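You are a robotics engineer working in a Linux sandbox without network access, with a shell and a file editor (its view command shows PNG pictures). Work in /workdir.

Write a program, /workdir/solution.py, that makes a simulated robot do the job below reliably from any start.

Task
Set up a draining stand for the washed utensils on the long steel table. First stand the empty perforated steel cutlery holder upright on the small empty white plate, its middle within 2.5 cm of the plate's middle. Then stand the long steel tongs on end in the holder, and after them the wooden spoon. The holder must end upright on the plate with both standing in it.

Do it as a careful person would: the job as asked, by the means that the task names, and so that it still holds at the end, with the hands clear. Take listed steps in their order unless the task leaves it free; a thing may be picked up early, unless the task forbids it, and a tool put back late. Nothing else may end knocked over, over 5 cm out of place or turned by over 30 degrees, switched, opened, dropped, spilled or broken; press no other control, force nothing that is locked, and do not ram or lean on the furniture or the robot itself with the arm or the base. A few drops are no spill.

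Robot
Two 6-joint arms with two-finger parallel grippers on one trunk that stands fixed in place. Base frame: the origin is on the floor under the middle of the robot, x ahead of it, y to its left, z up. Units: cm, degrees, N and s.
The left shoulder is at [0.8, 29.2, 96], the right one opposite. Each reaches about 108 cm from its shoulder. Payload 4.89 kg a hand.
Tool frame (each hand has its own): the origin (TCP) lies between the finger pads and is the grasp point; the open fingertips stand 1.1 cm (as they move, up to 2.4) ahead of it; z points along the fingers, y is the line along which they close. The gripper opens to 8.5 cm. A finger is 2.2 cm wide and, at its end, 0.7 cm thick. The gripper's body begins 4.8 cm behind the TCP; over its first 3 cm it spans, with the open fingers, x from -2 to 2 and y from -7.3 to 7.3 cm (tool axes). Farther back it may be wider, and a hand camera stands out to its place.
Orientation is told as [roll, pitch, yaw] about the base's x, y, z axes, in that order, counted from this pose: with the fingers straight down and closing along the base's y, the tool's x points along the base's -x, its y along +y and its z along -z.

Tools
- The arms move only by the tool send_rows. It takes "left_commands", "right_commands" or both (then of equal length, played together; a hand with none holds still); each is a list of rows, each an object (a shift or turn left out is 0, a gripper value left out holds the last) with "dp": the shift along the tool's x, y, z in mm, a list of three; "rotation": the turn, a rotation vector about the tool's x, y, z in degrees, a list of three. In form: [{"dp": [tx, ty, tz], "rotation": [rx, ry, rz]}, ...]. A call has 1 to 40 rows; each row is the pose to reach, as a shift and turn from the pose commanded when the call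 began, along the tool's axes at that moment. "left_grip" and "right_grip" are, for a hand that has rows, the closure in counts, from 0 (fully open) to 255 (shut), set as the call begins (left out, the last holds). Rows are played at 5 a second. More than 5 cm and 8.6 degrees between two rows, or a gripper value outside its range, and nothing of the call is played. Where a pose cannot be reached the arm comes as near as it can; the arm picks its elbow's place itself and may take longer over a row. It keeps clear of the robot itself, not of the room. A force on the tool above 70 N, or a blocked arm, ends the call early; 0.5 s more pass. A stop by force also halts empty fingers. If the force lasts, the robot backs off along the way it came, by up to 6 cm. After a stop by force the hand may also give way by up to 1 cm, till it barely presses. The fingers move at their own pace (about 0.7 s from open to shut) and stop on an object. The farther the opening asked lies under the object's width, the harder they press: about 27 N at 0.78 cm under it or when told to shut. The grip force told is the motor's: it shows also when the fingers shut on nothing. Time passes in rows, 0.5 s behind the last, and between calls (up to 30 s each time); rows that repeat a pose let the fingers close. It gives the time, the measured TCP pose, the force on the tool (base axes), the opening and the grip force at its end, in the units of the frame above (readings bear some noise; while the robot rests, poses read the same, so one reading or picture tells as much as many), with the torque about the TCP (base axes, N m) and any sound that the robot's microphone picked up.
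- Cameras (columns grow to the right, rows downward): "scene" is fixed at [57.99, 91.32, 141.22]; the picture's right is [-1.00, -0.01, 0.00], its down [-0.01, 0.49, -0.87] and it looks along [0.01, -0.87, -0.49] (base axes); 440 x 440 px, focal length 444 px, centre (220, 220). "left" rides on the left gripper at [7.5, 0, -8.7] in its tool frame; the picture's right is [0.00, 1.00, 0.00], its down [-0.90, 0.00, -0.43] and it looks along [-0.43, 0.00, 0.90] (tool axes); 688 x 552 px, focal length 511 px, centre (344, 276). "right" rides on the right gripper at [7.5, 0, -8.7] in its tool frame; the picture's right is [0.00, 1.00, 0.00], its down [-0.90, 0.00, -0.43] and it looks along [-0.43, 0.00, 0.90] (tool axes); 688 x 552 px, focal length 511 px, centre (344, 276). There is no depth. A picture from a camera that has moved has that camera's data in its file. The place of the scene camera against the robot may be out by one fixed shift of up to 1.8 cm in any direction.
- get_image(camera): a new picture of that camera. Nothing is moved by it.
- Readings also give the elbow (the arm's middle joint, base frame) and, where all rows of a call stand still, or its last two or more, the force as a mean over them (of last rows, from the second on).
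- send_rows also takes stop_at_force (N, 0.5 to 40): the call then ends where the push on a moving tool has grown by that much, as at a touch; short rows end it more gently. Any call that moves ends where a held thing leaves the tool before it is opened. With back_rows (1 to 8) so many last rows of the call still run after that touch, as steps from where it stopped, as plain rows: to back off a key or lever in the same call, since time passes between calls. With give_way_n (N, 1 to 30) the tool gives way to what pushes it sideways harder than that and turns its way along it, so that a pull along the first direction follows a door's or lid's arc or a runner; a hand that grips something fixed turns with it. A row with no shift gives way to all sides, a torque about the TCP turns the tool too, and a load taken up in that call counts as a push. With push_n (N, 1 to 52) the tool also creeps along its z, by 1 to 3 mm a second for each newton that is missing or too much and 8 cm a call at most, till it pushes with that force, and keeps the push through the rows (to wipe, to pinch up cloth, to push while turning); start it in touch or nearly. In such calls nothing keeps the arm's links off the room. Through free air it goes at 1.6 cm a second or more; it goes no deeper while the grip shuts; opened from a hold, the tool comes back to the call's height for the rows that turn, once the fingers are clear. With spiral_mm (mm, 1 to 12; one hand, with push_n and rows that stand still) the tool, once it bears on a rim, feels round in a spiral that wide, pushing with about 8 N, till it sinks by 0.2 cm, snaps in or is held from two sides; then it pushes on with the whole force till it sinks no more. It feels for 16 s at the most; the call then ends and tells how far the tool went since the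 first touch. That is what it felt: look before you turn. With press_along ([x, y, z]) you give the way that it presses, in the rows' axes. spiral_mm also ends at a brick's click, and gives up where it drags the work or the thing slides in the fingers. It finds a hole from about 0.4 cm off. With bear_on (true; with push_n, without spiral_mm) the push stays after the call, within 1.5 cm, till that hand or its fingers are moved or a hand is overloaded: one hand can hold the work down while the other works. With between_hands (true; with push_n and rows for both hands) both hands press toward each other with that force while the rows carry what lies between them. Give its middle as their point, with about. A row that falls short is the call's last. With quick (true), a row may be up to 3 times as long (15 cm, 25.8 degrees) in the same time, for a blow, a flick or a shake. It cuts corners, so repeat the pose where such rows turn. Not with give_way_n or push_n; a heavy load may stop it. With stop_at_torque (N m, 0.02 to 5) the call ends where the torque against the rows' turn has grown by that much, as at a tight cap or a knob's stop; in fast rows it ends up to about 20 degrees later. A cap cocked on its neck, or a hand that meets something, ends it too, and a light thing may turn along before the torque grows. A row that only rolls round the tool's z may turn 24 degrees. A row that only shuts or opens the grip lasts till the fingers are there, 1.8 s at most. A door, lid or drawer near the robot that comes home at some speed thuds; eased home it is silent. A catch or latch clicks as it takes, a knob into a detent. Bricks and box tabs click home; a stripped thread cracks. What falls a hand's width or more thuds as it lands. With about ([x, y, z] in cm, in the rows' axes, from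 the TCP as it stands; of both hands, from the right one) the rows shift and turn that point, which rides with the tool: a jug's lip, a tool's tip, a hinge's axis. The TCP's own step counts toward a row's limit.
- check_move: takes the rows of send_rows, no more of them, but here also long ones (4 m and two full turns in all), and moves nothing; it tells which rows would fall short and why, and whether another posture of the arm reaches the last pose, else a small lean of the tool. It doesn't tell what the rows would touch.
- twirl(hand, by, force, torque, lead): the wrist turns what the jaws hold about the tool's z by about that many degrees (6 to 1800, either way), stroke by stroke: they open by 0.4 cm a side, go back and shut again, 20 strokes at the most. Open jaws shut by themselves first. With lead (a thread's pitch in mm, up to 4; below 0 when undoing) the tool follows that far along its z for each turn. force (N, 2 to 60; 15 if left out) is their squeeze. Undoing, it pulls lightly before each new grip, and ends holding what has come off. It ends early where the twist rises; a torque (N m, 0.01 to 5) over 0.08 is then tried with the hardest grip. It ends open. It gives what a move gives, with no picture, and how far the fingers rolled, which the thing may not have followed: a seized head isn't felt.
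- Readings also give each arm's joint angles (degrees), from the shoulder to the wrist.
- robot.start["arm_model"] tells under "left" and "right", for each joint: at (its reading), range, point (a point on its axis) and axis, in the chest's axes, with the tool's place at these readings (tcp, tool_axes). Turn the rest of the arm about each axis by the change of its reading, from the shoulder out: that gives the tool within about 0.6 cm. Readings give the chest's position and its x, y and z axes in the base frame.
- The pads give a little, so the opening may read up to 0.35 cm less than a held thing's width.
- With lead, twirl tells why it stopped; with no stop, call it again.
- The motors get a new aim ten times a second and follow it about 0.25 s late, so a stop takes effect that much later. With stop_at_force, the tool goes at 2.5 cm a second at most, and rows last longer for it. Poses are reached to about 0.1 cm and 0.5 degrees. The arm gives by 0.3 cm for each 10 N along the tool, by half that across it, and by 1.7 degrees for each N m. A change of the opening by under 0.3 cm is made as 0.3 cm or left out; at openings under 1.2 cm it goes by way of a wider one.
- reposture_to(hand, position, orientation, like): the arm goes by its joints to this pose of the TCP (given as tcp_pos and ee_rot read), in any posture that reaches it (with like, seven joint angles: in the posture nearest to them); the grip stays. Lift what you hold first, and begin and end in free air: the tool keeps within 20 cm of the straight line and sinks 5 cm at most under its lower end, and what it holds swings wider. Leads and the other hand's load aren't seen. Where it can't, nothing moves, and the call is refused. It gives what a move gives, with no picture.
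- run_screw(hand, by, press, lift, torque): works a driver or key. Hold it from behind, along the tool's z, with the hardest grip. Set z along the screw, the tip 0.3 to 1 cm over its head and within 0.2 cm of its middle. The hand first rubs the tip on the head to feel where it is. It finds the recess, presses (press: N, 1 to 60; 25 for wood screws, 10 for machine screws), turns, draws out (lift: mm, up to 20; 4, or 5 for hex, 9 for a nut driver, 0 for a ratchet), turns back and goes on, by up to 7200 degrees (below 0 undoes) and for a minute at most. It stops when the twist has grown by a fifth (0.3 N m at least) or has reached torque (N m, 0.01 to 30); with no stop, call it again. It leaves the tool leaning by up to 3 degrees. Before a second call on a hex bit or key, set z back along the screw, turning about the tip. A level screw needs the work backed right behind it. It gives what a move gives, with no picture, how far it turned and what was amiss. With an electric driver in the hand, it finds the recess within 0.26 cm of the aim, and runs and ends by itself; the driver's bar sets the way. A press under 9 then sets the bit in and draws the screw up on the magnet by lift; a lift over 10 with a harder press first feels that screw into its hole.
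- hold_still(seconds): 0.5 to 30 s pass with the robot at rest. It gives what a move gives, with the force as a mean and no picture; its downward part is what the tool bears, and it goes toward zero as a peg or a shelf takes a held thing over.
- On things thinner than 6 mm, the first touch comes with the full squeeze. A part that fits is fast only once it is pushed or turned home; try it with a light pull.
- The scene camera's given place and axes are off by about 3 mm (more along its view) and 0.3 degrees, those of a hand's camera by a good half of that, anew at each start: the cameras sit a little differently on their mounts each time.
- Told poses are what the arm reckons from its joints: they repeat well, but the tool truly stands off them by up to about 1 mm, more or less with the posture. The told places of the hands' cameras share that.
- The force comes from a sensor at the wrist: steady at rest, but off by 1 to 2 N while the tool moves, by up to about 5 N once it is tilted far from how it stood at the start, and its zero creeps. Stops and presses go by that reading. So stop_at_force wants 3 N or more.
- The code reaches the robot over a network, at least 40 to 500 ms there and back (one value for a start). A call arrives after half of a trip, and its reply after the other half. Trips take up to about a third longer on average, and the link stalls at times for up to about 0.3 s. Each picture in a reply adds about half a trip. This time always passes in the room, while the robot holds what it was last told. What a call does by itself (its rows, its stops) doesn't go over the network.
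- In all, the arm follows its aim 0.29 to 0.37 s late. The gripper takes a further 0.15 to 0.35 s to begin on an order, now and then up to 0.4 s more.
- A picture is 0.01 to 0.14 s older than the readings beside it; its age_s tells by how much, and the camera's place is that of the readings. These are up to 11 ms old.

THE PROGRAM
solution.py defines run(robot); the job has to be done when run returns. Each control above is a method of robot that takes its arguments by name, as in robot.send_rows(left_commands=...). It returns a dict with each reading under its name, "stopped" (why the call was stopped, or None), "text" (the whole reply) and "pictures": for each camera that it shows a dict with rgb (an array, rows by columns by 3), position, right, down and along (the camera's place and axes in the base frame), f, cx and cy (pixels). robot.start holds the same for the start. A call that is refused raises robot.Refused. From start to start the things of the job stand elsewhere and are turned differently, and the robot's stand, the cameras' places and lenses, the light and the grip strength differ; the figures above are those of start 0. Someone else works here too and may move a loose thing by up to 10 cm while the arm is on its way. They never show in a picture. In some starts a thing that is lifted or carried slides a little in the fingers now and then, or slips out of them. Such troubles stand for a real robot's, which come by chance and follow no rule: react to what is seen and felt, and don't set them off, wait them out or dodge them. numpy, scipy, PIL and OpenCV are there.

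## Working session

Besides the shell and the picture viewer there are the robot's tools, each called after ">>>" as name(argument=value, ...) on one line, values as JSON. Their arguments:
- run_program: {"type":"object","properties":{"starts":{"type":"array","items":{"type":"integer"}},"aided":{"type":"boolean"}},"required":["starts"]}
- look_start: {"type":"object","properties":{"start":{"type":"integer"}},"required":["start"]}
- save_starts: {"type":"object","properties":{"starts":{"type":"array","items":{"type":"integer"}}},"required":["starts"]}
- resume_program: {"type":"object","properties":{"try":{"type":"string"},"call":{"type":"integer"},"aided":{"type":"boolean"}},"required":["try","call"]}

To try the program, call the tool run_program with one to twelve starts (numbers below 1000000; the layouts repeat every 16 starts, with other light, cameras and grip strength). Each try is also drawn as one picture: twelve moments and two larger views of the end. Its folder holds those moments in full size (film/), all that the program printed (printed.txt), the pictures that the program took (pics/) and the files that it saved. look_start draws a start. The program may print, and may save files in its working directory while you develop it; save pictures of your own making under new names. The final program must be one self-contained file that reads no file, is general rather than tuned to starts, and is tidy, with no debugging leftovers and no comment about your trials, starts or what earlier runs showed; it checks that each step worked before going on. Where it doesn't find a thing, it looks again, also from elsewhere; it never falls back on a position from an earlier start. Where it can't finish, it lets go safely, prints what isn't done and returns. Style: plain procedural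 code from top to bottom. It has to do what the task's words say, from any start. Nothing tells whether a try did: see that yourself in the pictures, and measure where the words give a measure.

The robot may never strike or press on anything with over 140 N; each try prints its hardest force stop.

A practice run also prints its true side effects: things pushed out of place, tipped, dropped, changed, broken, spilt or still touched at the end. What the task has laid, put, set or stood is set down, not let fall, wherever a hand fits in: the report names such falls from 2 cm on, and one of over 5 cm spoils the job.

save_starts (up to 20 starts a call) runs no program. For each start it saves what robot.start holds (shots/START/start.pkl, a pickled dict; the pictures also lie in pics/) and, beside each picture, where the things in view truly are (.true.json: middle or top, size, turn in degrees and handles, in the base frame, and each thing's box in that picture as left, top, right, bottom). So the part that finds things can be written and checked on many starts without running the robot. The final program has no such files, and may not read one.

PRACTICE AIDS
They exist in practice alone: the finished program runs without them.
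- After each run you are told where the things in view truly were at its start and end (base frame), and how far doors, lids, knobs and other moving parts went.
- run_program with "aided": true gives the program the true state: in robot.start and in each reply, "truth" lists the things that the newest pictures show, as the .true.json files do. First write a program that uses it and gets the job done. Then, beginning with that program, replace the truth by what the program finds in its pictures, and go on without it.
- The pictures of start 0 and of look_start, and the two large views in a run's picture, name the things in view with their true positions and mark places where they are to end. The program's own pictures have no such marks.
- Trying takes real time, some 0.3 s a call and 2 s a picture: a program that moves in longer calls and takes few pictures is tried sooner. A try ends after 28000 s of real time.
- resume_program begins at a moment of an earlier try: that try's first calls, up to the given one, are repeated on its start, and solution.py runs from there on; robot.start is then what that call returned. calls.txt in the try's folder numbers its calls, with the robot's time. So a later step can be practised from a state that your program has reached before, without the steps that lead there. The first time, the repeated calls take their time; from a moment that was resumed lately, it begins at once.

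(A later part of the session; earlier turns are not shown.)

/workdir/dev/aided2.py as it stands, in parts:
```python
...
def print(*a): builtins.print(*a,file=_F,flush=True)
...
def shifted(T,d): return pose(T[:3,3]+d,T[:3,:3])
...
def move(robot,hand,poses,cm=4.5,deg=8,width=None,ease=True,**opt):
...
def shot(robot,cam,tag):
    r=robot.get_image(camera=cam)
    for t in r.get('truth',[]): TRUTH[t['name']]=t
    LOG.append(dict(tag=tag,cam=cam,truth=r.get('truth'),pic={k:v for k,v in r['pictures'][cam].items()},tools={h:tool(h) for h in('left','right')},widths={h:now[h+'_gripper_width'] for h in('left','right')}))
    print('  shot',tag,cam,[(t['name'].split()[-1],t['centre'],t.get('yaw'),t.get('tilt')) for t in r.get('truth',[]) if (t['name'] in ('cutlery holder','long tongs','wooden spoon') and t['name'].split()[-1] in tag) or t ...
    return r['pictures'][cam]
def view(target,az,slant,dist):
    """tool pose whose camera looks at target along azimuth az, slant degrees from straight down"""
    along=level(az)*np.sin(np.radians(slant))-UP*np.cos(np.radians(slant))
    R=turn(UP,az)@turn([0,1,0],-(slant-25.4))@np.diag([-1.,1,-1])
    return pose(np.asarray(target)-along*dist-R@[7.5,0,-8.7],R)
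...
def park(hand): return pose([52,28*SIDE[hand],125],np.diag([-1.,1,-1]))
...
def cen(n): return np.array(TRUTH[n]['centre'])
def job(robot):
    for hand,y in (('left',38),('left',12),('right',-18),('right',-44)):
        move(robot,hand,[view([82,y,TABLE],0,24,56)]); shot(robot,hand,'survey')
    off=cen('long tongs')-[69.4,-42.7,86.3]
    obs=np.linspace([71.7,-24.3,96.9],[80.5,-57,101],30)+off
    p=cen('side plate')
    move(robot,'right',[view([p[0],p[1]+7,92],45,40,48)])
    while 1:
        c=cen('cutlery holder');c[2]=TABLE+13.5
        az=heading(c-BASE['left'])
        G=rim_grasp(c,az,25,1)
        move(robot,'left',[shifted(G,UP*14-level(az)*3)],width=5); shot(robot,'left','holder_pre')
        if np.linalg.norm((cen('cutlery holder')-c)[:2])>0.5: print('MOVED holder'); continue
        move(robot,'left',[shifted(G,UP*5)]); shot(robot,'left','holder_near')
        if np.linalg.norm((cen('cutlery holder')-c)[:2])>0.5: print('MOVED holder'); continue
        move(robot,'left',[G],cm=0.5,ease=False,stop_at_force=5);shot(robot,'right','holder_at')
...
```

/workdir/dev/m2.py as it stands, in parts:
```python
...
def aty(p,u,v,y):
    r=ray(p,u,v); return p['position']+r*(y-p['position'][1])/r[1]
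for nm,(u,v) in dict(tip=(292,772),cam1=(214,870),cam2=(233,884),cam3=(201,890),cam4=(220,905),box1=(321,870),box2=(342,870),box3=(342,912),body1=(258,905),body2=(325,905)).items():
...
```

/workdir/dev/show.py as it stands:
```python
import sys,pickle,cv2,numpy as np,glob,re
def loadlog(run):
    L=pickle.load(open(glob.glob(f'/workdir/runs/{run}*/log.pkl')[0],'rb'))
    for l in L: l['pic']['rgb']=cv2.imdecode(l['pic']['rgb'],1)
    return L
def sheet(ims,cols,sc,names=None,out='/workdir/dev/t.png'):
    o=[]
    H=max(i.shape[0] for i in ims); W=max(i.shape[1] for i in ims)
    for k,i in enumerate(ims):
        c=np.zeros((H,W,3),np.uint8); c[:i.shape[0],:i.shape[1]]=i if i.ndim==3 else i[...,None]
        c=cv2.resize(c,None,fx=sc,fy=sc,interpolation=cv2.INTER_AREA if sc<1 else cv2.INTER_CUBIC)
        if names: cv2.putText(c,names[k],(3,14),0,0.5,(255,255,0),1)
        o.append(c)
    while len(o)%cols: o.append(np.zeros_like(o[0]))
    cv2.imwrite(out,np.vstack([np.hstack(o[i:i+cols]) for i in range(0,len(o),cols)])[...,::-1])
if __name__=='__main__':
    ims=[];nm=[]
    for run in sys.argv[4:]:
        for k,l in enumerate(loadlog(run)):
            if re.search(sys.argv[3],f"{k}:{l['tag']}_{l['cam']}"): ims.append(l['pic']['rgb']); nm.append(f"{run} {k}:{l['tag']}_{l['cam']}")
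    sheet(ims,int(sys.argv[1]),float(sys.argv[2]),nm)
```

View /workdir/dev/t.png

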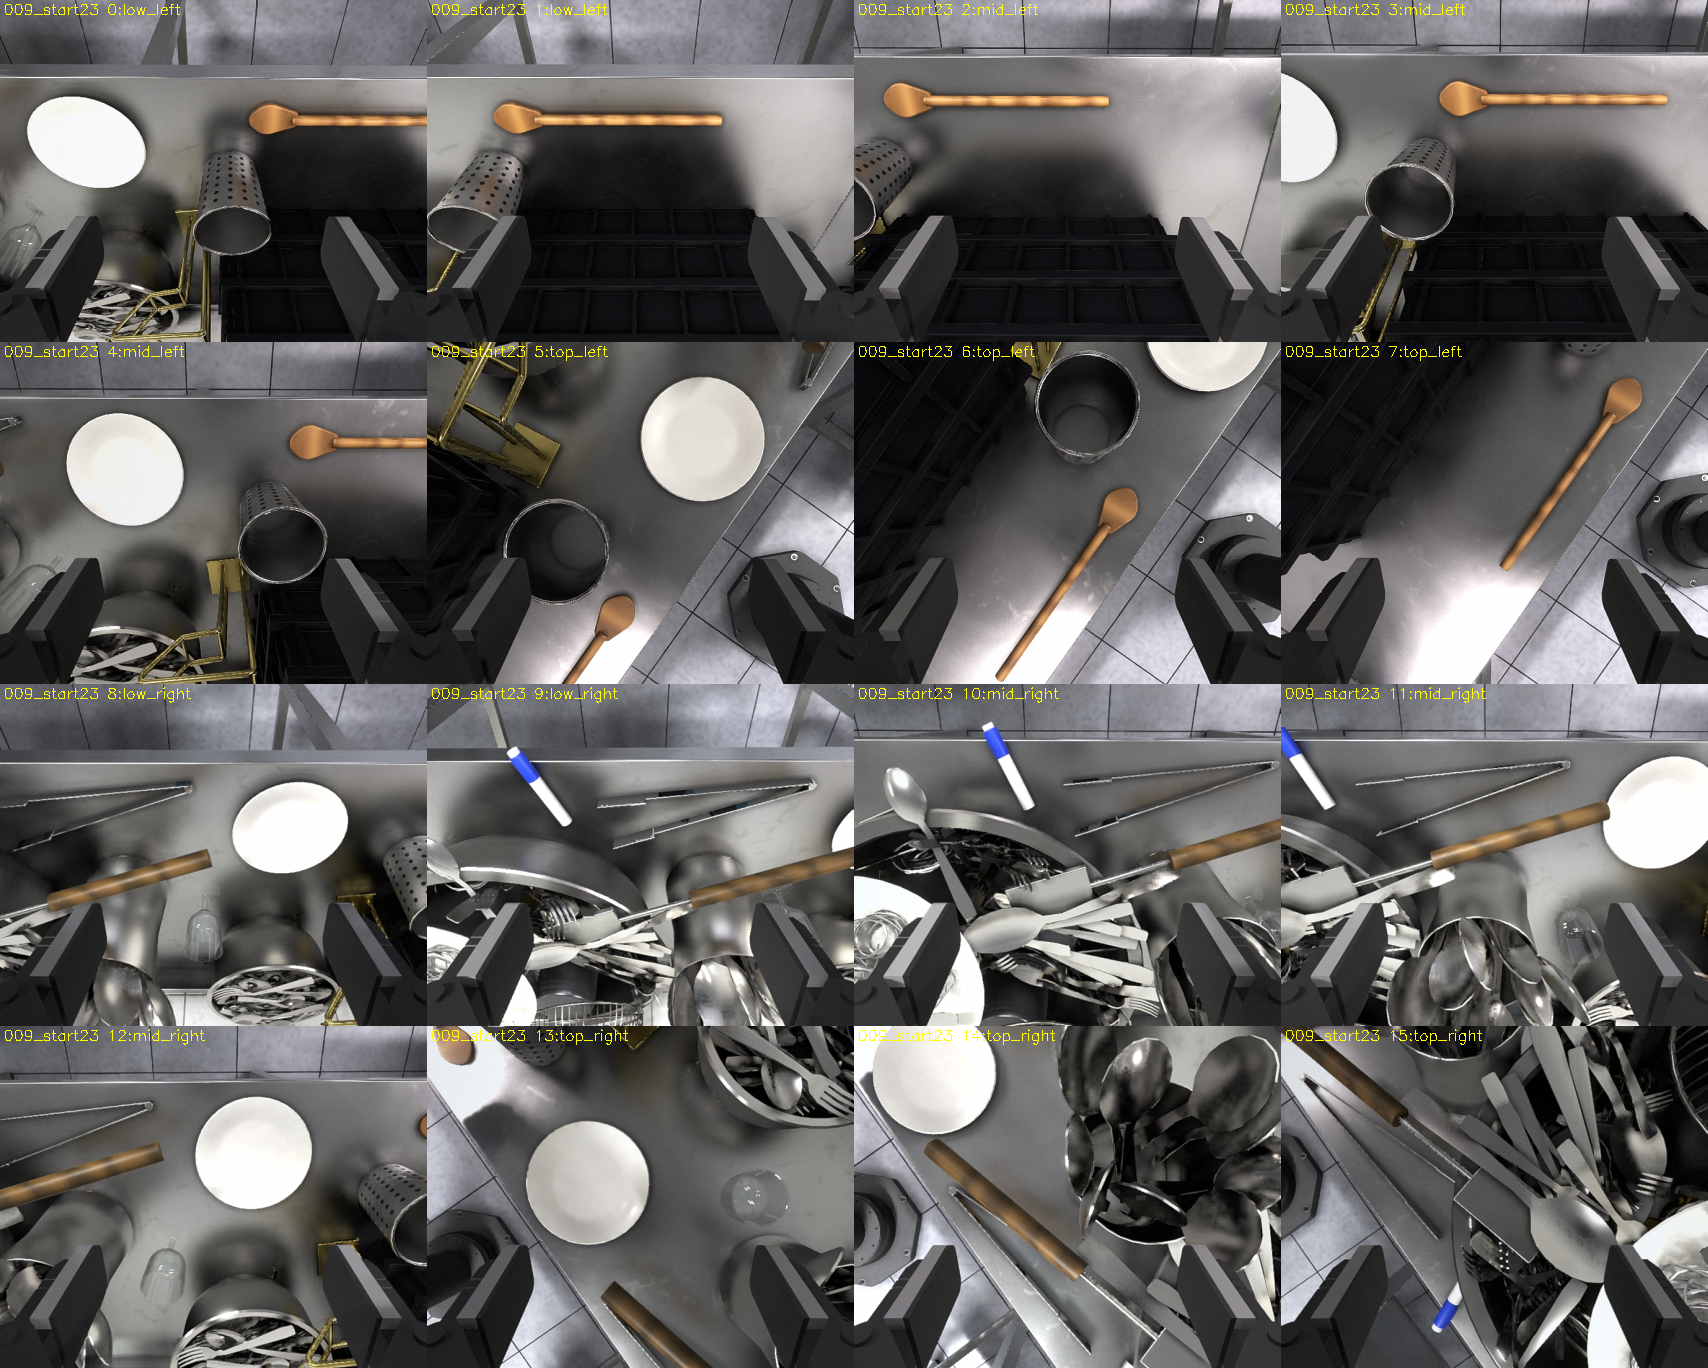

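```bash
cd /workdir/dev; cat > vis.py <<'E'
import cv2
import numpy as np
from scipy import ndimage, signal
from scipy.spatial.transform import Rotation

TABLE = 85.0
UP = np.array([0.0, 0.0, 1.0])
CAMERA = np.array([7.5, 0.0, -8.7])
HOLDER_HEIGHT = 13.5
RIM = 5.45
PLATE = 8.9
PLATE_TOP=1.75
CHANCE = np.random.default_rng(0)

def unit(v):
    return np.asarray(v, float) / np.linalg.norm(v, axis=-1, keepdims=True)
def level(az): return np.array([np.cos(np.radians(az)),np.sin(np.radians(az)),0.])
def heading(v): return np.degrees(np.arctan2(v[1],v[0]))
def turn(axis,deg): return Rotation.from_rotvec(unit(axis)*deg,degrees=True).as_matrix()
def pose(p,R=np.eye(3)):
    T=np.eye(4);T[:3,:3]=R;T[:3,3]=p;return T
def placed(T,points):
    return points @ np.swapaxes(T[..., :3, :3], -1, -2) + T[..., None, :3, 3]

def outline(*lines, step=0.8):
    """points along polylines given as (x,y,z,offset)"""
    rows = []
    for line in lines:
        line = np.array(line, float)
        for a, b in zip(line, line[1:]):
            n = max(1, round(np.linalg.norm(b[:3] - a[:3]) / step))
            rows += [np.r_[a + (b - a) * (k + 0.5) / n, unit(b[:3] - a[:3])] for k in range(n)]
    return np.array(rows)
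def ring(radius, z, side):
    return [[*(radius * level(a))[:2], z, side] for a in range(0, 361, 9)]
def arm(sign, edge):
    w=lambda s: sign*(0.4+s*np.tan(np.radians(7)))
    return [[[1,w(0.5),edge*0.95,0],[24.3,w(23.8),edge*0.95,0]],[[24.3,w(23.8),edge*1.3,0],[31.5,w(31),edge*1.3,0]]]
SHAPES={
 'plate':dict(edges=outline(ring(PLATE,0,0)),channel='grey',rest=PLATE_TOP,tilt=0,yaws=[0]),
 'holder':dict(edges=outline(ring(RIM,0,0.25),ring(RIM,0,-0.25)),channel='grey',rest=13.3,tilt=0,yaws=[0]),
 'tongs':dict(edges=outline(*arm(1,1),*arm(-1,1),*arm(1,-1),*arm(-1,-1)),channel='grey',rest=0.95,tilt=0.7,yaws=np.arange(0,360,1.0)),
 'spoon':dict(edges=outline([[27,0,0,0.8],[0,0,0,0.8]],[[27,0,0,-0.8],[0,0,0,-0.8]],[[0,-0.8,0,0],[0,0.8,0,0]],
        [[27,1.1,0,0],[29.5,2.2,0,0],[31.3,2.65,0,0],[33,2,0,0],[34.4,0.6,0,0],[34.4,-0.6,0,0],[33,-2,0,0],[31.3,-2.65,0,0],[29.5,-2.2,0,0],[27,-1.1,0,0]]),channel='wood',rest=0.8,tilt=0,yaws=np.arange(0,360,2.0)),
}
def project(pic, points):
    d = points - pic['position']
    depth = np.maximum(d @ pic['along'], 0.5)
    return pic['cx'] + pic['f'] * (d @ pic['right']) / depth, pic['cy'] + pic['f'] * (d @ pic['down']) / depth

def sample(image, u, v):
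    flat=lambda a: a.astype(np.float32).reshape(-1,a.shape[-1])
    u,v=flat(u),flat(v)
    out=np.concatenate([cv2.remap(image,u[i:i+30000],v[i:i+30000],cv2.INTER_LINEAR) for i in range(0,len(u),30000)])
    return out

def hand_boxes(w):
    return np.array([[-1.2,1.2,w/2-0.1,w/2+1.1,-1.6,2.4-w*w/60],[-2,2,w/2-0.1,w/2+3.6,-4.8,-1.4]])

def prepare(pic, T, width):
    rgb = pic['rgb'].astype(np.float32)
    pic = dict(pic)
    pic['grey'] = np.log(rgb.mean(2) + 15)
    r,g,b=np.moveaxis(cv2.GaussianBlur(rgb,(0,0),0.7),2,0)
    pic['wood'] = np.clip(np.minimum((r-b)/(r+b+40),2.5*(r-g)/(r+g+40)),0.05,0.3)*3
    seen = np.ones(rgb.shape[:2], np.float32)
    if T is not None:
      for box in hand_boxes(width):
        for side in (1,-1):
            c=np.array([[x,side*y,z] for x in box[:2] for y in box[2:4] for z in box[4:]])
            uv=np.stack(project(pic,placed(T,c)),-1)
            cv2.fillConvexPoly(seen,cv2.convexHull(uv.astype(np.int32)),0)
    pic['seen']=cv2.erode(seen,np.ones((7,7)),borderValue=0)
    return pic

def edge_field(image, floor):
    g = cv2.Sobel(image, cv2.CV_32F, 1, 0) + 1j * cv2.Sobel(image, cv2.CV_32F, 0, 1)
    return g * g / (abs(g) ** 2 + floor ** 2)

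def shrunk(pic, at, cell=0.09):
    k=min(1.0, np.linalg.norm(at-pic['position'])/pic['f']/cell)
    out=dict(pic,f=pic['f']*k,cx=(pic['cx']+0.5)*k-0.5,cy=(pic['cy']+0.5)*k-0.5)
    for key in ('grey','wood','seen'):
        out[key]=cv2.resize(pic[key],None,fx=k,fy=k,interpolation=cv2.INTER_AREA)
    return out

def lying(name, x, y, yaw, base=TABLE):
    s=SHAPES[name]
    return pose([x,y,base+s['rest']],turn(UP,yaw)@turn([0,-1,0],s['tilt']))

def search(name, pics, low, high, base=TABLE, cell=0.125):
    s=SHAPES[name]
    x,y=np.meshgrid(np.arange(low[0],high[0],cell),np.arange(low[1],high[1],cell))
    field=0;views=0
    edges=s['edges'][s['edges'][:,2]>=0]
    for pic in pics:
        u,v=project(pic,np.stack([x,y,0*x+base+s['rest']+edges[0,2]],-1))
        seen=cv2.erode(sample(pic['seen'],u,v),np.ones((3,3)))>0.99
        field=field+seen*edge_field(sample(cv2.GaussianBlur(pic[s['channel']],(0,0),0.6),u,v),0.5)
        views=views+seen
    field=ndimage.gaussian_filter(field/(views+0.5),1.2)[::2,::2]
    along=edges[:,4]+1j*edges[:,5]
    spots=edges[:,0]+1j*(edges[:,1]+0)+1j*along*edges[:,3]
    shape=[cv2.getOptimalDFTSize(n+int(abs(spots).max()/cell/2)+1) for n in field.shape]
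    from scipy import fft
    F=fft.fft2(field.astype(np.complex64),shape)
    found=[]
    for yaw in s['yaws']:
        w=np.exp(1j*np.radians(yaw))
        stamp=np.zeros(shape,np.complex64)
        at=spots*w/cell/2
        np.add.at(stamp,(np.round(at.imag).astype(int),np.round(at.real).astype(int)),-(along*w)**2/len(spots))
        score=fft.ifft2(F*fft.fft2(stamp).conj()).real[:field.shape[0],:field.shape[1]]
        for _ in range(3 if len(s['yaws'])==1 else 1):
            i,j=np.unravel_index(score.argmax(),score.shape)
            found.append((score[i,j],x[2*i,2*j],y[2*i,2*j],yaw))
            score[max(i-8,0):i+8,max(j-8,0):j+8]=0
    found.sort(reverse=True)
    out=[]
    for f in found:
        if all(np.hypot(f[1]-g[1],f[2]-g[2])>2 for g in out): out.append(f)
        if len(out)==3: break
    return out

def fields(pics,channel,at,blur):
    out=[]
    for pic in pics:
        p=shrunk(pic,at)
        z=ndimage.gaussian_filter(edge_field(cv2.GaussianBlur(p[channel],(0,0),0.6),0.5)*p['seen'],blur)
        out.append((p,np.dstack([z.real,z.imag,p['seen']]).astype(np.float32)))
    return out
def support(views,edges,poses):
    """per view and pose and point: agreement and visibility"""
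    P=placed(poses,edges[:,:3]); Q=placed(poses,edges[:,:3]+0.1*edges[:,4:])
    out=[]
    for pic,f in views:
        u,v=project(pic,P);u2,v2=project(pic,Q)
        t=(u2-u)+1j*(v2-v);t/=abs(t)+1e-9
        n=1j*t*edges[:,3]*pic['f']/np.maximum((P-pic['position'])@pic['along'],0.5)
        s=sample(f,u+n.real,v+n.imag)
        t2=-t*t
        out.append([s[...,0]*t2.real+s[...,1]*t2.imag,s[...,2]])
    return np.array(out)
def nudged(T,d):
    D=np.zeros(d.shape[:-1]+(4,4));D[...,3,3]=1
    D[...,:3,:3]=Rotation.from_rotvec(d[...,3:],degrees=True).as_matrix();D[...,:3,3]=d[...,:3]
    return D
def fit(pics,name,T,spread,pivot=(0,0,0),n=300):
    s=SHAPES[name];spread=np.array(spread,float)
    A=pose(pivot);B=pose(-np.array(pivot,float))
    at=placed(T,s['edges'][:,:3]).mean(0)
    best=np.zeros((1,6))
    for blur,k in ((3,1),(2,0.4),(1.2,0.15),(1.2,0.06)):
        views=fields(pics,s['channel'],at,blur)
        d=np.vstack([best,best[CHANCE.integers(len(best),size=n)]+CHANCE.normal(size=(n,6))*spread*k])
        poses=T@A@nudged(T,d)@B
        r=support(views,s['edges'],poses)
        score=r[:,0].sum((0,2))/(r[:,1].sum((0,2))+10)
        order=np.argsort(-score)[:8];best=d[order]
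    i=order[0]
    return poses[i],score[i],r[:,0,i].sum(1)/(r[:,1,i].sum(1)+5),r[:,1,i].mean(1)
E
cat > tv.py <<'E'
import sys,time
from show import *
from vis import *
NAMES={'plate':'side plate','holder':'cutlery holder','tongs':'long tongs','spoon':'wooden spoon'}
def pics_of(L): return [prepare(l['pic'],l['tools'].get(l['cam']),l['widths'].get(l['cam'],0)) for l in L]
def truth_of(L,name):
    for l in L[::-1]:
        for t in l['truth'] or []:
            if t['name']==NAMES[name]: return t
def true_pose(t,name):
    c=np.array(t['centre'])
    if name=='spoon': c=c-level(t['yaw'])*17.2
    if name=='tongs': c=c-level(t['yaw'])*15.65+level(t['yaw']+90)*1.75
    return c,t['yaw']
def draw(pic,name,T,col=(255,0,0),im=None):
    e=SHAPES[name]['edges'];P=placed(T,e[:,:3]);Q=placed(T,e[:,:3]+0.1*e[:,4:])
    u,v=project(pic,P);u2,v2=project(pic,Q);t=(u2-u)+1j*(v2-v);t/=abs(t)
    n=1j*t*e[:,3]*pic['f']/((P-pic['position'])@pic['along'])
    im=pic['rgb'].copy() if im is None else im
    for a,b in zip(u+n.real,v+n.imag):
        if abs(a)<2000 and abs(b)<2000: cv2.circle(im,(int(round(a)),int(round(b))),1,col,-1)
    return im
if __name__=='__main__':
  for run in sys.argv[1:]:
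    L=[l for l in loadlog(run) if l['tag'] in('survey','mid','top','low')]
    P=pics_of(L)
    for name in NAMES:
        t0=time.time()
        c=search(name,P,(55,-75),(98,65)); t1=time.time()
        tc,ty=true_pose(truth_of(L,name),name)
        s=f'{run} {name:6} '+' '.join('%.2f'%k[0] for k in c)
        T,sc,per,vis=fit(P,name,lying(name,*c[0][1:]),[.4,.4,0,0,0,1 if name in('tongs','spoon') else 0],(16,0,0) if name in('tongs','spoon') else (0,0,0))
        print(s,'err',(T[:2,3]-tc[:2]).round(2),'%.1f'%((heading(T[:3,0])-ty+180)%360-180) if name in('tongs','spoon') else '','sc %.2f'%sc,per[vis>.4].round(2),'t %.1f %.1f'%(t1-t0,time.time()-t1))
E
python3 tv.py 009_start16 009_start19 009_start20 009_start23 009_start25 009_start28 005_start{0,1,2,3,5,6}
```

```text
009_start16 plate  0.41 0.11 0.10 err [-0.19 -0.07]  sc 0.42 [0.33 0.31 0.41 0.43 0.67 0.4  0.4  0.37 0.32 0.54] t 0.2 1.1
009_start16 holder 0.50 0.13 0.13 err [-0.25 -0.  ]  sc 0.47 [0.44 0.48 0.59 0.35 0.44] t 0.2 0.9
009_start16 tongs  0.57 0.33 0.32 err [0.03 0.09] -0.0 sc 0.53 [0.51 0.51 0.51 0.51 0.46 0.43 0.61 0.56] t 1.0 1.0
009_start16 spoon  0.48 0.39 0.25 err [-0.19 -0.1 ] -0.0 sc 0.53 [0.56 0.5  0.54 0.61 0.61 0.33 0.4  0.52] t 0.6 1.1
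009_start19 plate  0.47 0.11 err [-0.17  0.08]  sc 0.50 [0.46 0.28 0.48 0.58 0.43 0.53 0.4  0.48 0.53 0.5 ] t 0.2 1.1
009_start19 holder 0.51 0.13 0.12 err [-0.01  0.05]  sc 0.49 [0.38 0.47 0.49 0.49 0.51] t 0.2 0.9
009_start19 tongs  0.46 0.37 0.34 err [-0.21  0.47] -0.1 sc 0.44 [0.45 0.38 0.46 0.5  0.61 0.3  0.4  0.4 ] t 1.0 1.0
009_start19 spoon  0.50 0.40 0.24 err [-0.02  0.09] -0.1 sc 0.61 [0.66 0.63 0.6  0.62 0.7  0.47 0.53 0.59 0.33] t 0.6 1.1
009_start20 plate  0.46 0.10 0.10 err [-0.12  0.03]  sc 0.46 [0.47 0.51 0.41 0.29 0.46 0.42 0.38 0.47 0.46 0.57] t 0.2 1.0
009_start20 holder 0.49 0.14 0.12 err [ 0.44 -0.06]  sc 0.46 [0.39 0.5  0.49 0.38 0.42] t 0.2 0.9
009_start20 tongs  0.51 0.36 0.35 err [0.01 0.19] -0.1 sc 0.47 [0.19 0.28 0.44 0.55 0.63 0.49 0.62 0.5 ] t 1.0 1.1
009_start20 spoon  0.54 0.43 0.23 err [ 0.04 -0.01] 0.1 sc 0.62 [0.53 0.46 0.66 0.67 0.64 0.64 0.65 0.68] t 0.6 0.9
009_start23 plate  0.47 0.14 0.10 err [-0.04 -0.  ]  sc 0.48 [0.45 0.29 0.5  0.55 0.45 0.51 0.37 0.51 0.51 0.4 ] t 0.2 1.1
009_start23 holder 0.50 0.13 0.13 err [ 0.21 -0.07]  sc 0.48 [0.41 0.46 0.46 0.48 0.47] t 0.2 0.9
009_start23 tongs  0.53 0.33 0.33 err [0.14 0.2 ] -0.3 sc 0.47 [0.39 0.41 0.52 0.59 0.67 0.29 0.42 0.38] t 1.0 1.1
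009_start23 spoon  0.53 0.42 0.31 err [0.06 0.01] -0.1 sc 0.59 [0.56 0.51 0.52 0.66 0.62 0.32 0.55 0.72] t 0.6 0.9
009_start25 plate  0.48 0.13 0.13 err [-0.12 -0.13]  sc 0.49 [0.46 0.47 0.47 0.48 0.34 0.42 0.47 0.49 0.51] t 0.2 1.0
009_start25 holder 0.50 0.13 0.12 err [ 0.05 -0.23]  sc 0.47 [0.41 0.39 0.45 0.41 0.43 0.47 0.55] t 0.2 0.8
009_start25 tongs  0.51 0.34 0.34 err [-0.19 -0.  ] -0.3 sc 0.46 [0.47 0.4  0.55 0.59 0.62 0.38 0.26] t 1.0 1.1
009_start25 spoon  0.50 0.41 0.23 err [-0.23 -0.13] 0.5 sc 0.66 [0.59 0.55 0.66 0.67 0.61 0.59 0.66 0.69] t 0.7 0.9
009_start28 plate  0.45 0.12 0.10 err [-0.18 -0.1 ]  sc 0.46 [0.41 0.47 0.43 0.43 0.38 0.46 0.47 0.41 0.43 0.43] t 0.2 1.0
009_start28 holder 0.50 0.12 0.12 err [0.13 0.08]  sc 0.47 [0.38 0.46 0.47 0.44 0.52] t 0.2 0.9
009_start28 tongs  0.57 0.33 0.33 err [-0.09  0.11] -0.1 sc 0.54 [0.51 0.49 0.51 0.51 0.49 0.5  0.65 0.53] t 1.0 1.0
009_start28 spoon  0.47 0.37 0.21 err [-0.3  -0.12] 0.2 sc 0.52 [0.54 0.47 0.63 0.6  0.55 0.46 0.42 0.36] t 0.6 1.0
005_start0 plate  0.42 0.14 0.13 err [-0.06 -0.1 ]  sc 0.48 [0.51 0.42] t 0.1 0.2
005_start0 holder 0.43 0.15 0.14 err [-0.14 -0.17]  sc 0.46 [0.47 0.43] t 0.1 0.2
005_start0 tongs  0.52 0.42 0.40 err [-0.06 -0.18] -0.2 sc 0.57 [0.65 0.51] t 1.0 0.3
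005_start0 spoon  0.57 0.45 0.25 err [ 0.06 -0.11] -0.1 sc 0.69 [0.7  0.71] t 0.5 0.2
005_start1 plate  0.45 0.13 0.12 err [-0.21 -0.04]  sc 0.55 [0.46 0.67 0.43] t 0.1 0.2
005_start1 holder 0.44 0.15 0.14 err [-0.05 -0.12]  sc 0.50 [0.53] t 0.1 0.2
005_start1 tongs  0.56 0.41 0.37 err [ 0.01 -0.15] -0.2 sc 0.54 [0.58 0.5 ] t 0.9 0.2
005_start1 spoon  0.51 0.40 0.19 err [ 0.05 -0.22] -0.3 sc 0.67 [0.66 0.69] t 0.5 0.2
005_start2 plate  0.41 0.13 0.12 err [-0.12  0.07]  sc 0.51 [0.45 0.57 0.44] t 0.1 0.2
005_start2 holder 0.45 0.16 0.14 err [0.27 0.42]  sc 0.53 [0.57] t 0.1 0.2
005_start2 tongs  0.55 0.47 0.37 err [0.22 0.28] -0.2 sc 0.53 [0.6  0.47] t 0.9 0.2
005_start2 spoon  0.47 0.37 0.22 err [-0.15  0.32] 0.1 sc 0.67 [0.66 0.67] t 0.5 0.2
005_start3 plate  0.42 0.13 0.13 err [-0.05 -0.09]  sc 0.48 [0.39 0.46 0.61] t 0.1 0.2
005_start3 holder 0.44 0.21 0.18 err [-0.05 -0.03]  sc 0.48 [0.46 0.48] t 0.1 0.2
005_start3 tongs  0.56 0.40 0.37 err [0.2  0.46] -0.0 sc 0.67 [0.69 0.65] t 0.8 0.2
005_start3 spoon  0.45 0.38 0.26 err [-0.23 -0.23] 0.1 sc 0.61 [0.69 0.7 ] t 0.5 0.2
005_start5 plate  0.45 0.13 0.12 err [-0.28  0.18]  sc 0.53 [0.45 0.58 0.51] t 0.1 0.2
005_start5 holder 0.45 0.18 0.16 err [0.16 0.1 ]  sc 0.51 [0.52 0.38] t 0.1 0.2
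005_start5 tongs  0.48 0.33 0.32 err [-0.17  0.54] 0.3 sc 0.64 [0.69 0.61] t 0.9 0.2
005_start5 spoon  0.49 0.38 0.22 err [ 0.15 -0.01] -0.3 sc 0.67 [0.68 0.65] t 0.5 0.2
005_start6 plate  0.37 0.14 0.12 err [-0.04  0.02]  sc 0.44 [0.27 0.51 0.43] t 0.1 0.2
005_start6 holder 0.48 0.18 0.18 err [-0.22  0.29]  sc 0.53 [0.6  0.38] t 0.1 0.2
005_start6 tongs  0.55 0.38 0.35 err [0.14 0.23] 0.1 sc 0.68 [0.67 0.68] t 0.9 0.3
005_start6 spoon  0.48 0.38 0.19 err [-0.32  0.14] 0.1 sc 0.56 [0.6  0.57] t 0.6 0.2
```

```bash
cd /workdir/dev; cat > ob.py <<'E'
from tv import *
def edge_distance(pic):
    g=cv2.GaussianBlur(pic['grey'],(0,0),1.1)
    gx,gy=cv2.Sobel(g,cv2.CV_32F,1,0),cv2.Sobel(g,cv2.CV_32F,0,1)
    e=cv2.Canny((gx*1000).astype(np.int16),(gy*1000).astype(np.int16),LO,HI,L2gradient=True)
    d,(i,j)=ndimage.distance_transform_edt(e==0,return_indices=True)
    return e,d.astype(np.float32),(gx+1j*gy)[i,j]
LO,HI=110,220
def cloud(pics,edge,tol=0.3,cell=0.4):
    x,y,z=np.meshgrid(np.arange(edge-3,edge+32,cell),np.arange(-80,65,cell),np.arange(TABLE+0.8,TABLE+36,cell),indexing='ij')
    P=np.stack([x,y,z],-1).reshape(-1,3).astype(np.float32)
    hit=np.zeros(len(P),np.int8);miss=hit.copy()
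    info=[]
    for pic in pics:
        e,d,g=edge_distance(pic);info.append((d,g))
        u,v=project(pic,P);u=np.clip(np.round(u),0,d.shape[1]-1).astype(int);v=np.clip(np.round(v),0,d.shape[0]-1).astype(int)
        seen=pic['seen'][v,u]>0.5
        near=d[v,u]*((P-pic['position'])@pic['along'])/pic['f']<tol
        hit+=seen&near;miss+=seen&~near
        k=miss<=2;P,hit,miss=P[k],hit[k],miss[k]
    k=(hit>=3)&(miss*4<=hit);P,hit=P[k],hit[k]
    M=np.zeros((len(P),3,3))
    for pic,(d,g) in zip(pics,info):
        u,v=project(pic,P);u=np.clip(np.round(u),0,d.shape[1]-1).astype(int);v=np.clip(np.round(v),0,d.shape[0]-1).astype(int)
        ok=(pic['seen'][v,u]>0.5)&(d[v,u]*((P-pic['position'])@pic['along'])/pic['f']<tol)
        t=1j*g[v,u];n=unit(np.cross(P-pic['position'],t.real[:,None]*pic['right']+t.imag[:,None]*pic['down'])+1e-9)*ok[:,None]
        M+=n[:,:,None]*n[:,None]
    w=np.linalg.eigvalsh(M)/hit[:,None]
    return P,w,hit
def plot(P,sc=8,x0=52,x1=100):
    im=np.full((int((x1-x0)*sc),int(150*sc),3),255,np.uint8)
    cm=cv2.applyColorMap(np.arange(256,dtype=np.uint8)[:,None],cv2.COLORMAP_TURBO)[:,0,::-1]
    for p in P[np.argsort(P[:,2])]:
        cv2.circle(im,(int((p[1]+82)*sc),int((p[0]-x0)*sc)),2,[int(c) for c in cm[int(np.clip((p[2]-85)/35*255,0,255))]],-1)
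    for x in range(60,100,10): cv2.line(im,(0,(x-x0)*sc),(2000,(x-x0)*sc),(200,200,200),1)
    for y in range(-80,70,10): cv2.line(im,((y+82)*sc,0),((y+82)*sc,2000),(200,200,200),1);cv2.putText(im,str(y),((y+82)*sc,12),0,0.4,(0,0,0))
    return im
if __name__=='__main__':
    ims=[]
    for run,edge in (('009_start16',64.6),('009_start23',59.6)):
        L=loadlog(run);pics=pics_of(L);t=time.time()
        P,w,hit=cloud(pics,edge);print(len(P),time.time()-t)
        ims+=[plot(P),plot(P[(w[:,0]<0.006)&(w[:,1]>0.01)])]
    sheet(ims,1,1,out='t1.png')
    sheet([edge_distance(p)[0] for p in pics[2::2]]+[edge_distance(pics[-1])[0]],4,0.62)
E
python3 ob.py
```

```text
390757 3.9404385089874268
446127 3.973411798477173
```

View /workdir/dev/t1.png

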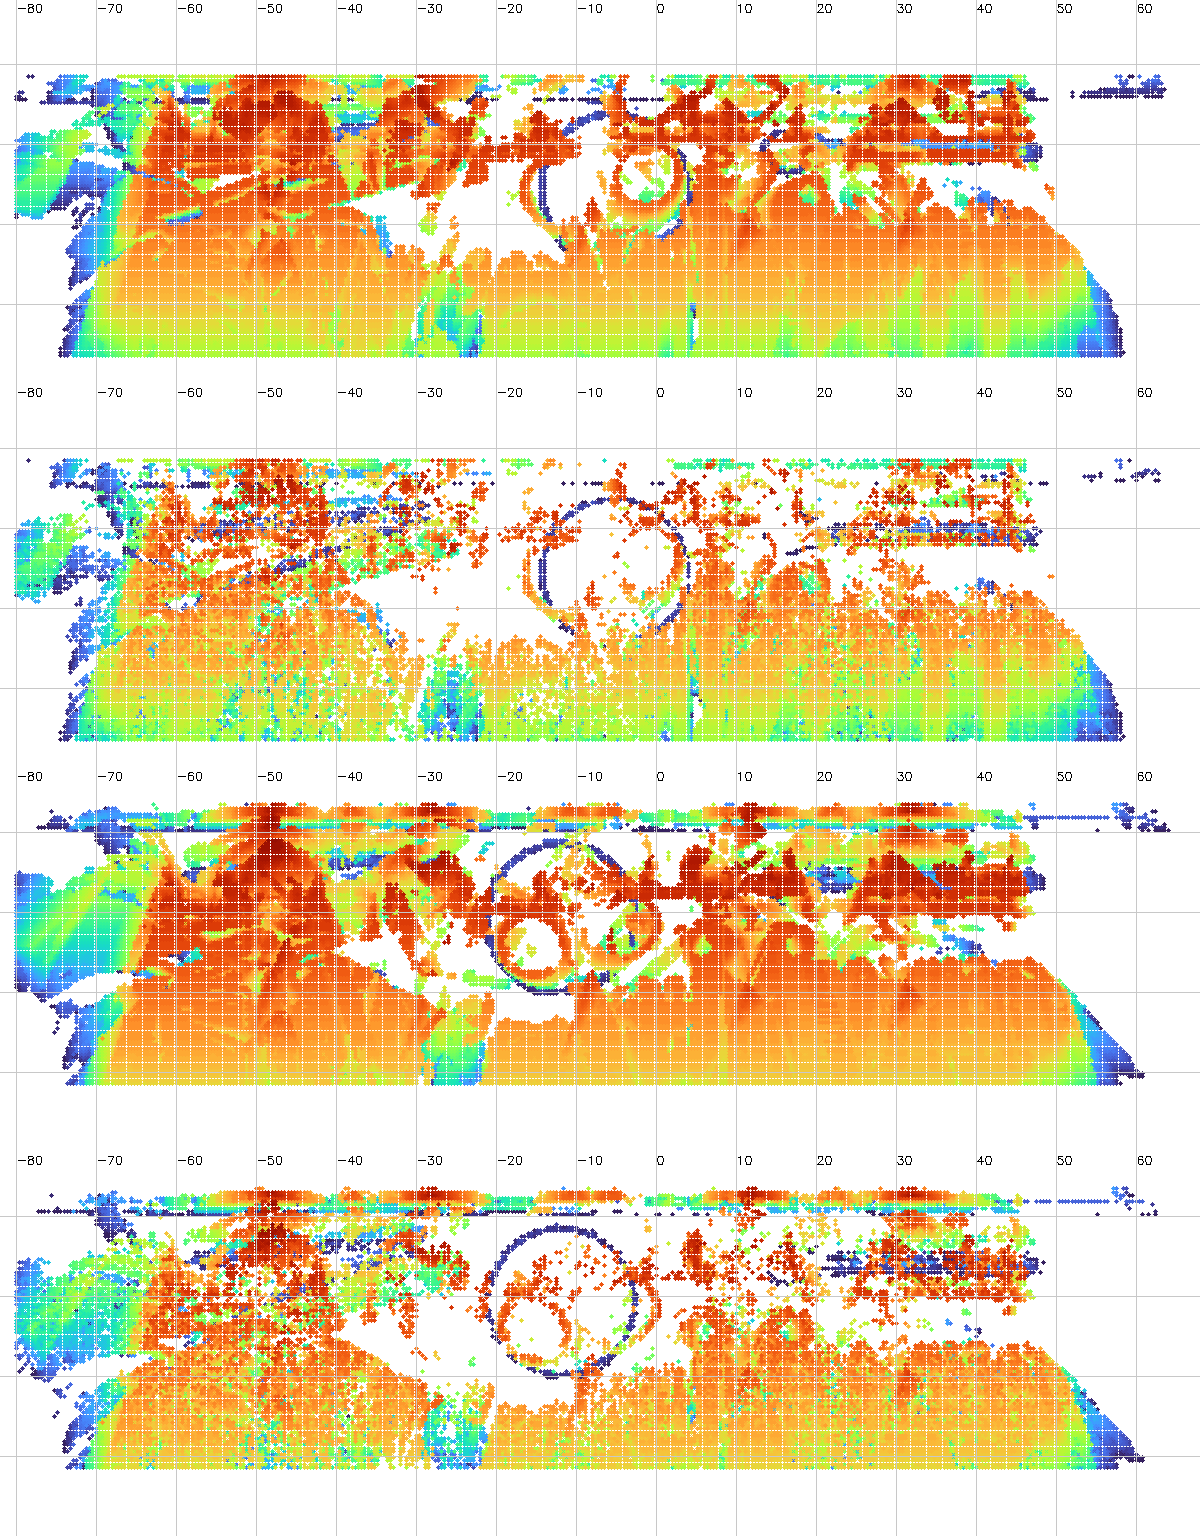

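View /workdir/dev/t.png

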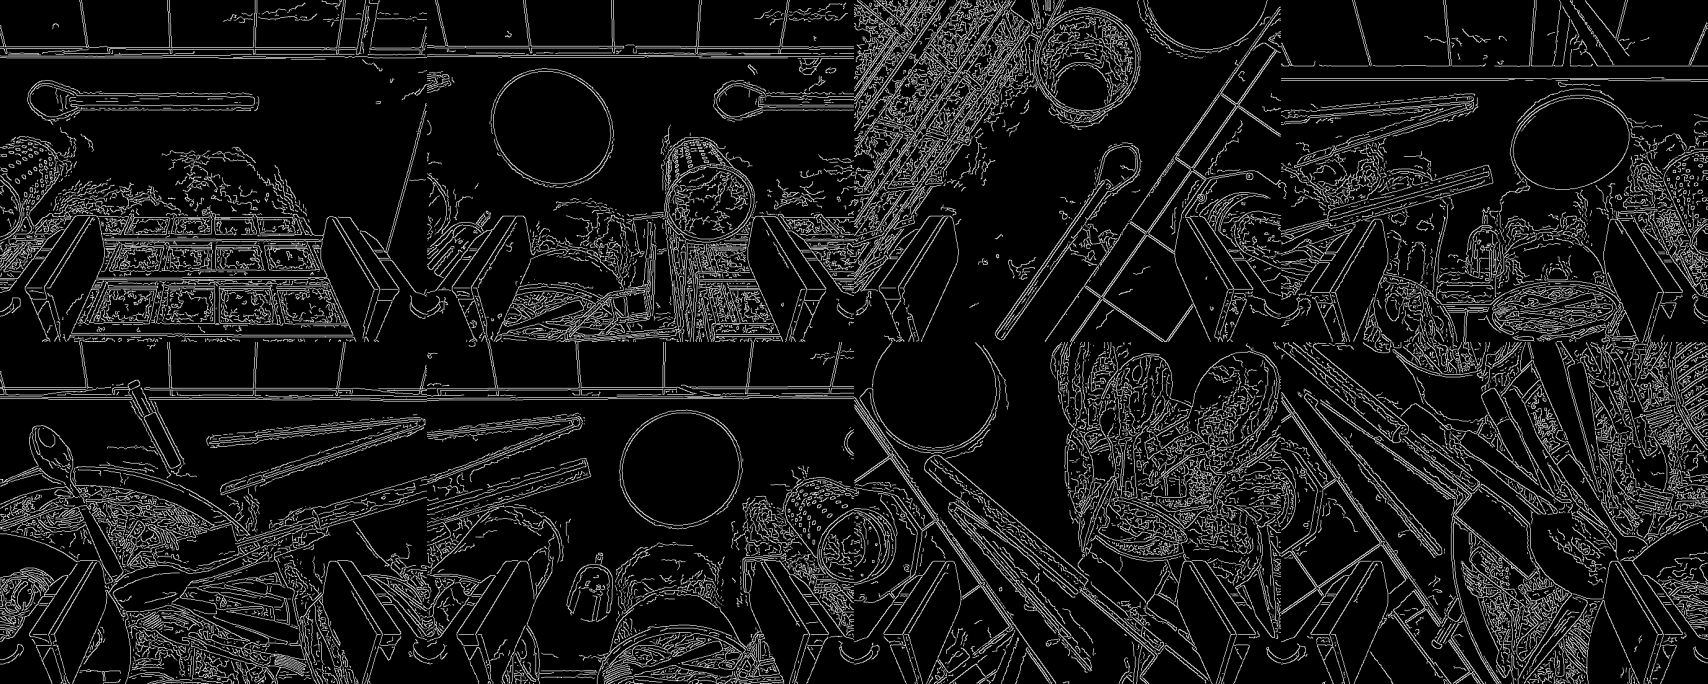

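```bash
cd /workdir; python3 - <<'E'
s=open('dev/aided2.py').read()
i=s.index('def job(robot):')
s=s[:i]+'''def job(robot):
    for hand,ys in (('left',(30,)),('right',(-10,-45))):
        for y in ys:
            V=view([77,y,TABLE],0,24,58)
            for d in ((0,0),(3,0),(0,4),(-5,0),(0,-6)):
                move(robot,hand,[shifted(V,[*d,0])]); shot(robot,hand,'mid')
        move(robot,hand,[park(hand)])
'''
open('solution.py','w').write(s)
E
```

```text
(no output)
```

>>> run_program(starts=[17,18,21,22], aided=true)

```text
start 17: the program ran to its end; ended at 40 s after 32 calls; force stops 0; side effects: none; picture: runs/010_start17/film.png
truly, at the start (base frame, cm): cutlery holder middle [87.5, 19.7, 91.8], turned 87.0 degrees; side plate middle [81.6, -0.3, 85.9], turned 75.0 degrees; long tongs middle [74.4, -42.7, 86.3], turned -77.0 degrees; wooden spoon middle [76.0, 30.8, 85.8], turned -90.0 degrees
truly, at the end (base frame, cm): cutlery holder middle [87.5, 19.7, 91.8], turned 87.0 degrees; side plate middle [81.6, -0.3, 85.9], turned 75.0 degrees; long tongs middle [74.4, -42.7, 86.3], turned -77.0 degrees; wooden spoon middle [76.0, 30.8, 85.8], turned -90.0 degrees; griddle turner middle [82.2, -44.5, 99.4], turned -75.0 degrees; serving spoon middle [88.3, -40.7, 100.0], turned 119.0 degrees; serving spoon middle [90.0, -37.3, 99.3], turned 136.0 degrees

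start 18: the program ran to its end; ended at 36 s after 32 calls; force stops 0; side effects: none; picture: runs/010_start18/film.png
truly, at the start (base frame, cm): cutlery holder middle [87.0, 11.0, 91.8], turned -90.0 degrees; side plate middle [80.5, -15.3, 85.9], turned -84.0 degrees; long tongs middle [74.4, -42.7, 86.3], turned -77.0 degrees; wooden spoon middle [81.6, 36.7, 85.8], turned -85.0 degrees
truly, at the end (base frame, cm): cutlery holder middle [87.0, 11.0, 91.8], turned -90.0 degrees; side plate middle [80.5, -15.3, 85.9], turned -84.0 degrees; long tongs middle [74.4, -42.7, 86.3], turned -77.0 degrees; wooden spoon middle [81.6, 36.7, 85.8], turned -85.0 degrees; griddle turner middle [82.3, -44.5, 99.4], turned -75.0 degrees; serving spoon middle [88.4, -40.7, 100.0], turned 119.0 degrees; serving spoon middle [90.0, -37.2, 99.3], turned 136.0 degrees

start 21: the program ran to its end; ended at 35 s after 32 calls; force stops 0; side effects: none; picture: runs/010_start21/film.png
truly, at the start (base frame, cm): cutlery holder middle [71.5, 9.6, 91.8], turned 18.0 degrees; side plate middle [71.1, -18.1, 85.9], turned 79.0 degrees; long tongs middle [64.4, -47.7, 86.3], turned -77.0 degrees; wooden spoon middle [76.9, 43.8, 85.8], turned -85.0 degrees; serving spoon middle [80.0, -42.3, 99.3], turned 136.0 degrees; serving spoon middle [78.3, -45.7, 100.0], turned 119.0 degrees; griddle turner middle [72.2, -49.5, 99.4], turned -75.0 degrees; serving spoon middle [83.7, -39.9, 100.4], turned 99.0 degrees
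truly, at the end (base frame, cm): cutlery holder middle [71.5, 9.6, 91.8], turned 18.0 degrees; side plate middle [71.1, -18.1, 85.9], turned 79.0 degrees; long tongs middle [64.4, -47.7, 86.3], turned -77.0 degrees; wooden spoon middle [76.9, 43.8, 85.8], turned -85.0 degrees; serving spoon middle [78.3, -45.7, 100.0], turned 119.0 degrees; serving spoon middle [80.0, -42.3, 99.3], turned 136.0 degrees; griddle turner middle [72.2, -49.5, 99.4], turned -75.0 degrees; serving spoon middle [83.7, -39.9, 100.4], turned 99.0 degrees; serving spoon middle [84.9, -42.6, 98.3], turned 75.0 degrees
truly, parts that move: tongs arm turns from 0 (shut) to 14 (open) degrees: -0 at the start, -0 to -0 on the way, -0 at the end

start 22: the program ran to its end; ended at 31 s after 32 calls; force stops 0; side effects: none; picture: runs/010_start22/film.png
truly, at the start (base frame, cm): cutlery holder middle [77.0, 6.0, 91.8], turned -90.0 degrees; side plate middle [67.1, -19.9, 85.9], turned -89.0 degrees; long tongs middle [64.4, -47.7, 86.3], turned -77.0 degrees; wooden spoon middle [66.0, 25.8, 85.8], turned -90.0 degrees; serving spoon middle [80.0, -42.3, 99.3], turned 136.0 degrees; serving spoon middle [78.3, -45.7, 100.0], turned 119.0 degrees; griddle turner middle [72.2, -49.5, 99.4], turned -75.0 degrees; serving spoon middle [83.7, -39.9, 100.4], turned 99.0 degrees; serving spoon middle [80.8, -48.4, 99.7], turned 92.0 degrees; serving spoon middle [84.9, -42.6, 98.3], turned 75.0 degrees; serving spoon middle [83.4, -50.7, 100.0], turned -66.0 degrees; serving spoon middle [89.8, -42.8, 100.0], turned -26.0 degrees; stemmed glass middle [86.5, -30.5, 91.8], turned -90.0 degrees; serving spoon middle [87.2, -49.4, 99.6], turned -10.0 degrees; tongs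 arm middle [69.3, -49.1, 86.0], turned to -0.0 degrees (shut 0.0, open 14.0); serving spoon middle [90.0, -45.8, 100.0], turned -29.0 degrees
truly, at the end (base frame, cm): cutlery holder middle [77.0, 6.0, 91.8], turned -90.0 degrees; side plate middle [67.1, -19.9, 85.9], turned -89.0 degrees; long tongs middle [64.4, -47.7, 86.3], turned -77.0 degrees; wooden spoon middle [66.0, 25.8, 85.8], turned -90.0 degrees; serving spoon middle [78.3, -45.7, 100.0], turned 119.0 degrees; serving spoon middle [80.0, -42.3, 99.3], turned 136.0 degrees; griddle turner middle [72.2, -49.5, 99.4], turned -75.0 degrees; serving spoon middle [83.7, -39.9, 100.4], turned 99.0 degrees; serving spoon middle [80.8, -48.4, 99.7], turned 92.0 degrees; serving spoon middle [84.9, -42.6, 98.3], turned 75.0 degrees; serving spoon middle [83.4, -50.7, 100.0], turned -66.0 degrees
truly, parts that move: tongs arm turns from 0 (shut) to 14 (open) degrees: -0 at the start, -0 to -0 on the way, -0 at the end
```

```bash
cd /workdir/dev; cat > ob.py <<'E'
from tv import *
def relief(pics):
    """3D points of the sharp detail in the first picture"""
    ref=pics[0];h,w=ref['grey'].shape
    fine=[cv2.GaussianBlur(p['grey'],(0,0),0.9)-cv2.GaussianBlur(p['grey'],(0,0),2.5) for p in pics]
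    box=lambda a: cv2.GaussianBlur(a,(0,0),2.5)
    u,v=np.meshgrid(np.arange(w),np.arange(h))
    rays=(ref['along']+((u-ref['cx'])[...,None]*ref['right']+(v-ref['cy'])[...,None]*ref['down'])/ref['f']).astype(np.float32)
    corners=([0,0,-1,-1],[0,-1,0,-1])
    energy=box(fine[0]**2)
    best=np.full((h,w),9,np.float32);depth=np.zeros((h,w),np.float32)
    for d in 1/np.linspace(1/25,1/170,130):
        costs=[]
        for p,f in zip(pics[1:],fine[1:]):
            H=cv2.getPerspectiveTransform(np.stack(project(p,ref['position']+d*rays[corners]),-1).astype(np.float32),np.stack([u[corners],v[corners]],-1).astype(np.float32))
            b=cv2.warpPerspective(f,H,(w,h))
            costs.append(box((b-fine[0])**2)/(energy+box(b*b)+1e-5))
        cost=(sum(costs)-0.7*np.max(costs,0))/(len(costs)-0.7)
        better=cost<best;best[better]=cost[better];depth[better]=d
    sharp=abs(fine[0])>THR
    ok=(best<CO)&sharp&(cv2.erode(ref['seen'],np.ones((9,9)))>0.5)
    P=ref['position']+rays*depth[...,None]
    return P,ok,best
THR=0.025;CO=0.2
def thin(P,cell=0.5,n=5):
    from scipy.spatial import cKDTree
    P=P[cKDTree(P).query_ball_point(P,0.8,return_length=True)>=n*3]
    return np.unique(np.round(P/cell),axis=0)*cell
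cm=cv2.applyColorMap(np.arange(256,dtype=np.uint8)[:,None],cv2.COLORMAP_TURBO)[:,0,::-1]
def plot(P,sc=8,x0=52,x1=104):
    im=np.full((int((x1-x0)*sc),int(150*sc),3),255,np.uint8)
    for p in P[np.argsort(P[:,2])]:
        cv2.circle(im,(int((p[1]+82)*sc),int((p[0]-x0)*sc)),2,[int(c) for c in cm[int(np.clip((p[2]-85)/35*255,0,255))]],-1)
    for x in range(60,110,10): cv2.line(im,(0,(x-x0)*sc),(2000,(x-x0)*sc),(200,200,200),1)
    for y in range(-80,70,10): cv2.line(im,((y+82)*sc,0),((y+82)*sc,2000),(200,200,200),1);cv2.putText(im,str(y),((y+82)*sc,12),0,0.4,(0,0,0))
    return im
if __name__=='__main__':
    ims=[];dm=[]
    for run in ('010_start17','010_start21'):
      L=loadlog(run);pics=pics_of(L)
      for sub in ([0,1,2,3,4],[0,3,4]):
        t=time.time();A=[]
        for k in (0,5,10):
            P,ok,best=relief([pics[k+i] for i in sub]);A.append(P[ok])
            if len(sub)==5:
                im=pics[k]['rgb']//2;im[ok]=cm[np.clip((P[ok][:,2]-85)/35*255,0,255).astype(int)];dm.append(im)
        A=np.vstack(A);A=thin(A[A[:,2]>TABLE-0.8]);print(len(A),time.time()-t)
        ims.append(plot(A))
    sheet(ims,1,1,out='t1.png');sheet(dm,3,0.8)
E
python3 ob.py
```

```text
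9565 7.858739614486694
9499 4.5587546825408936
10654 7.9085376262664795
10145 4.573969602584839
```

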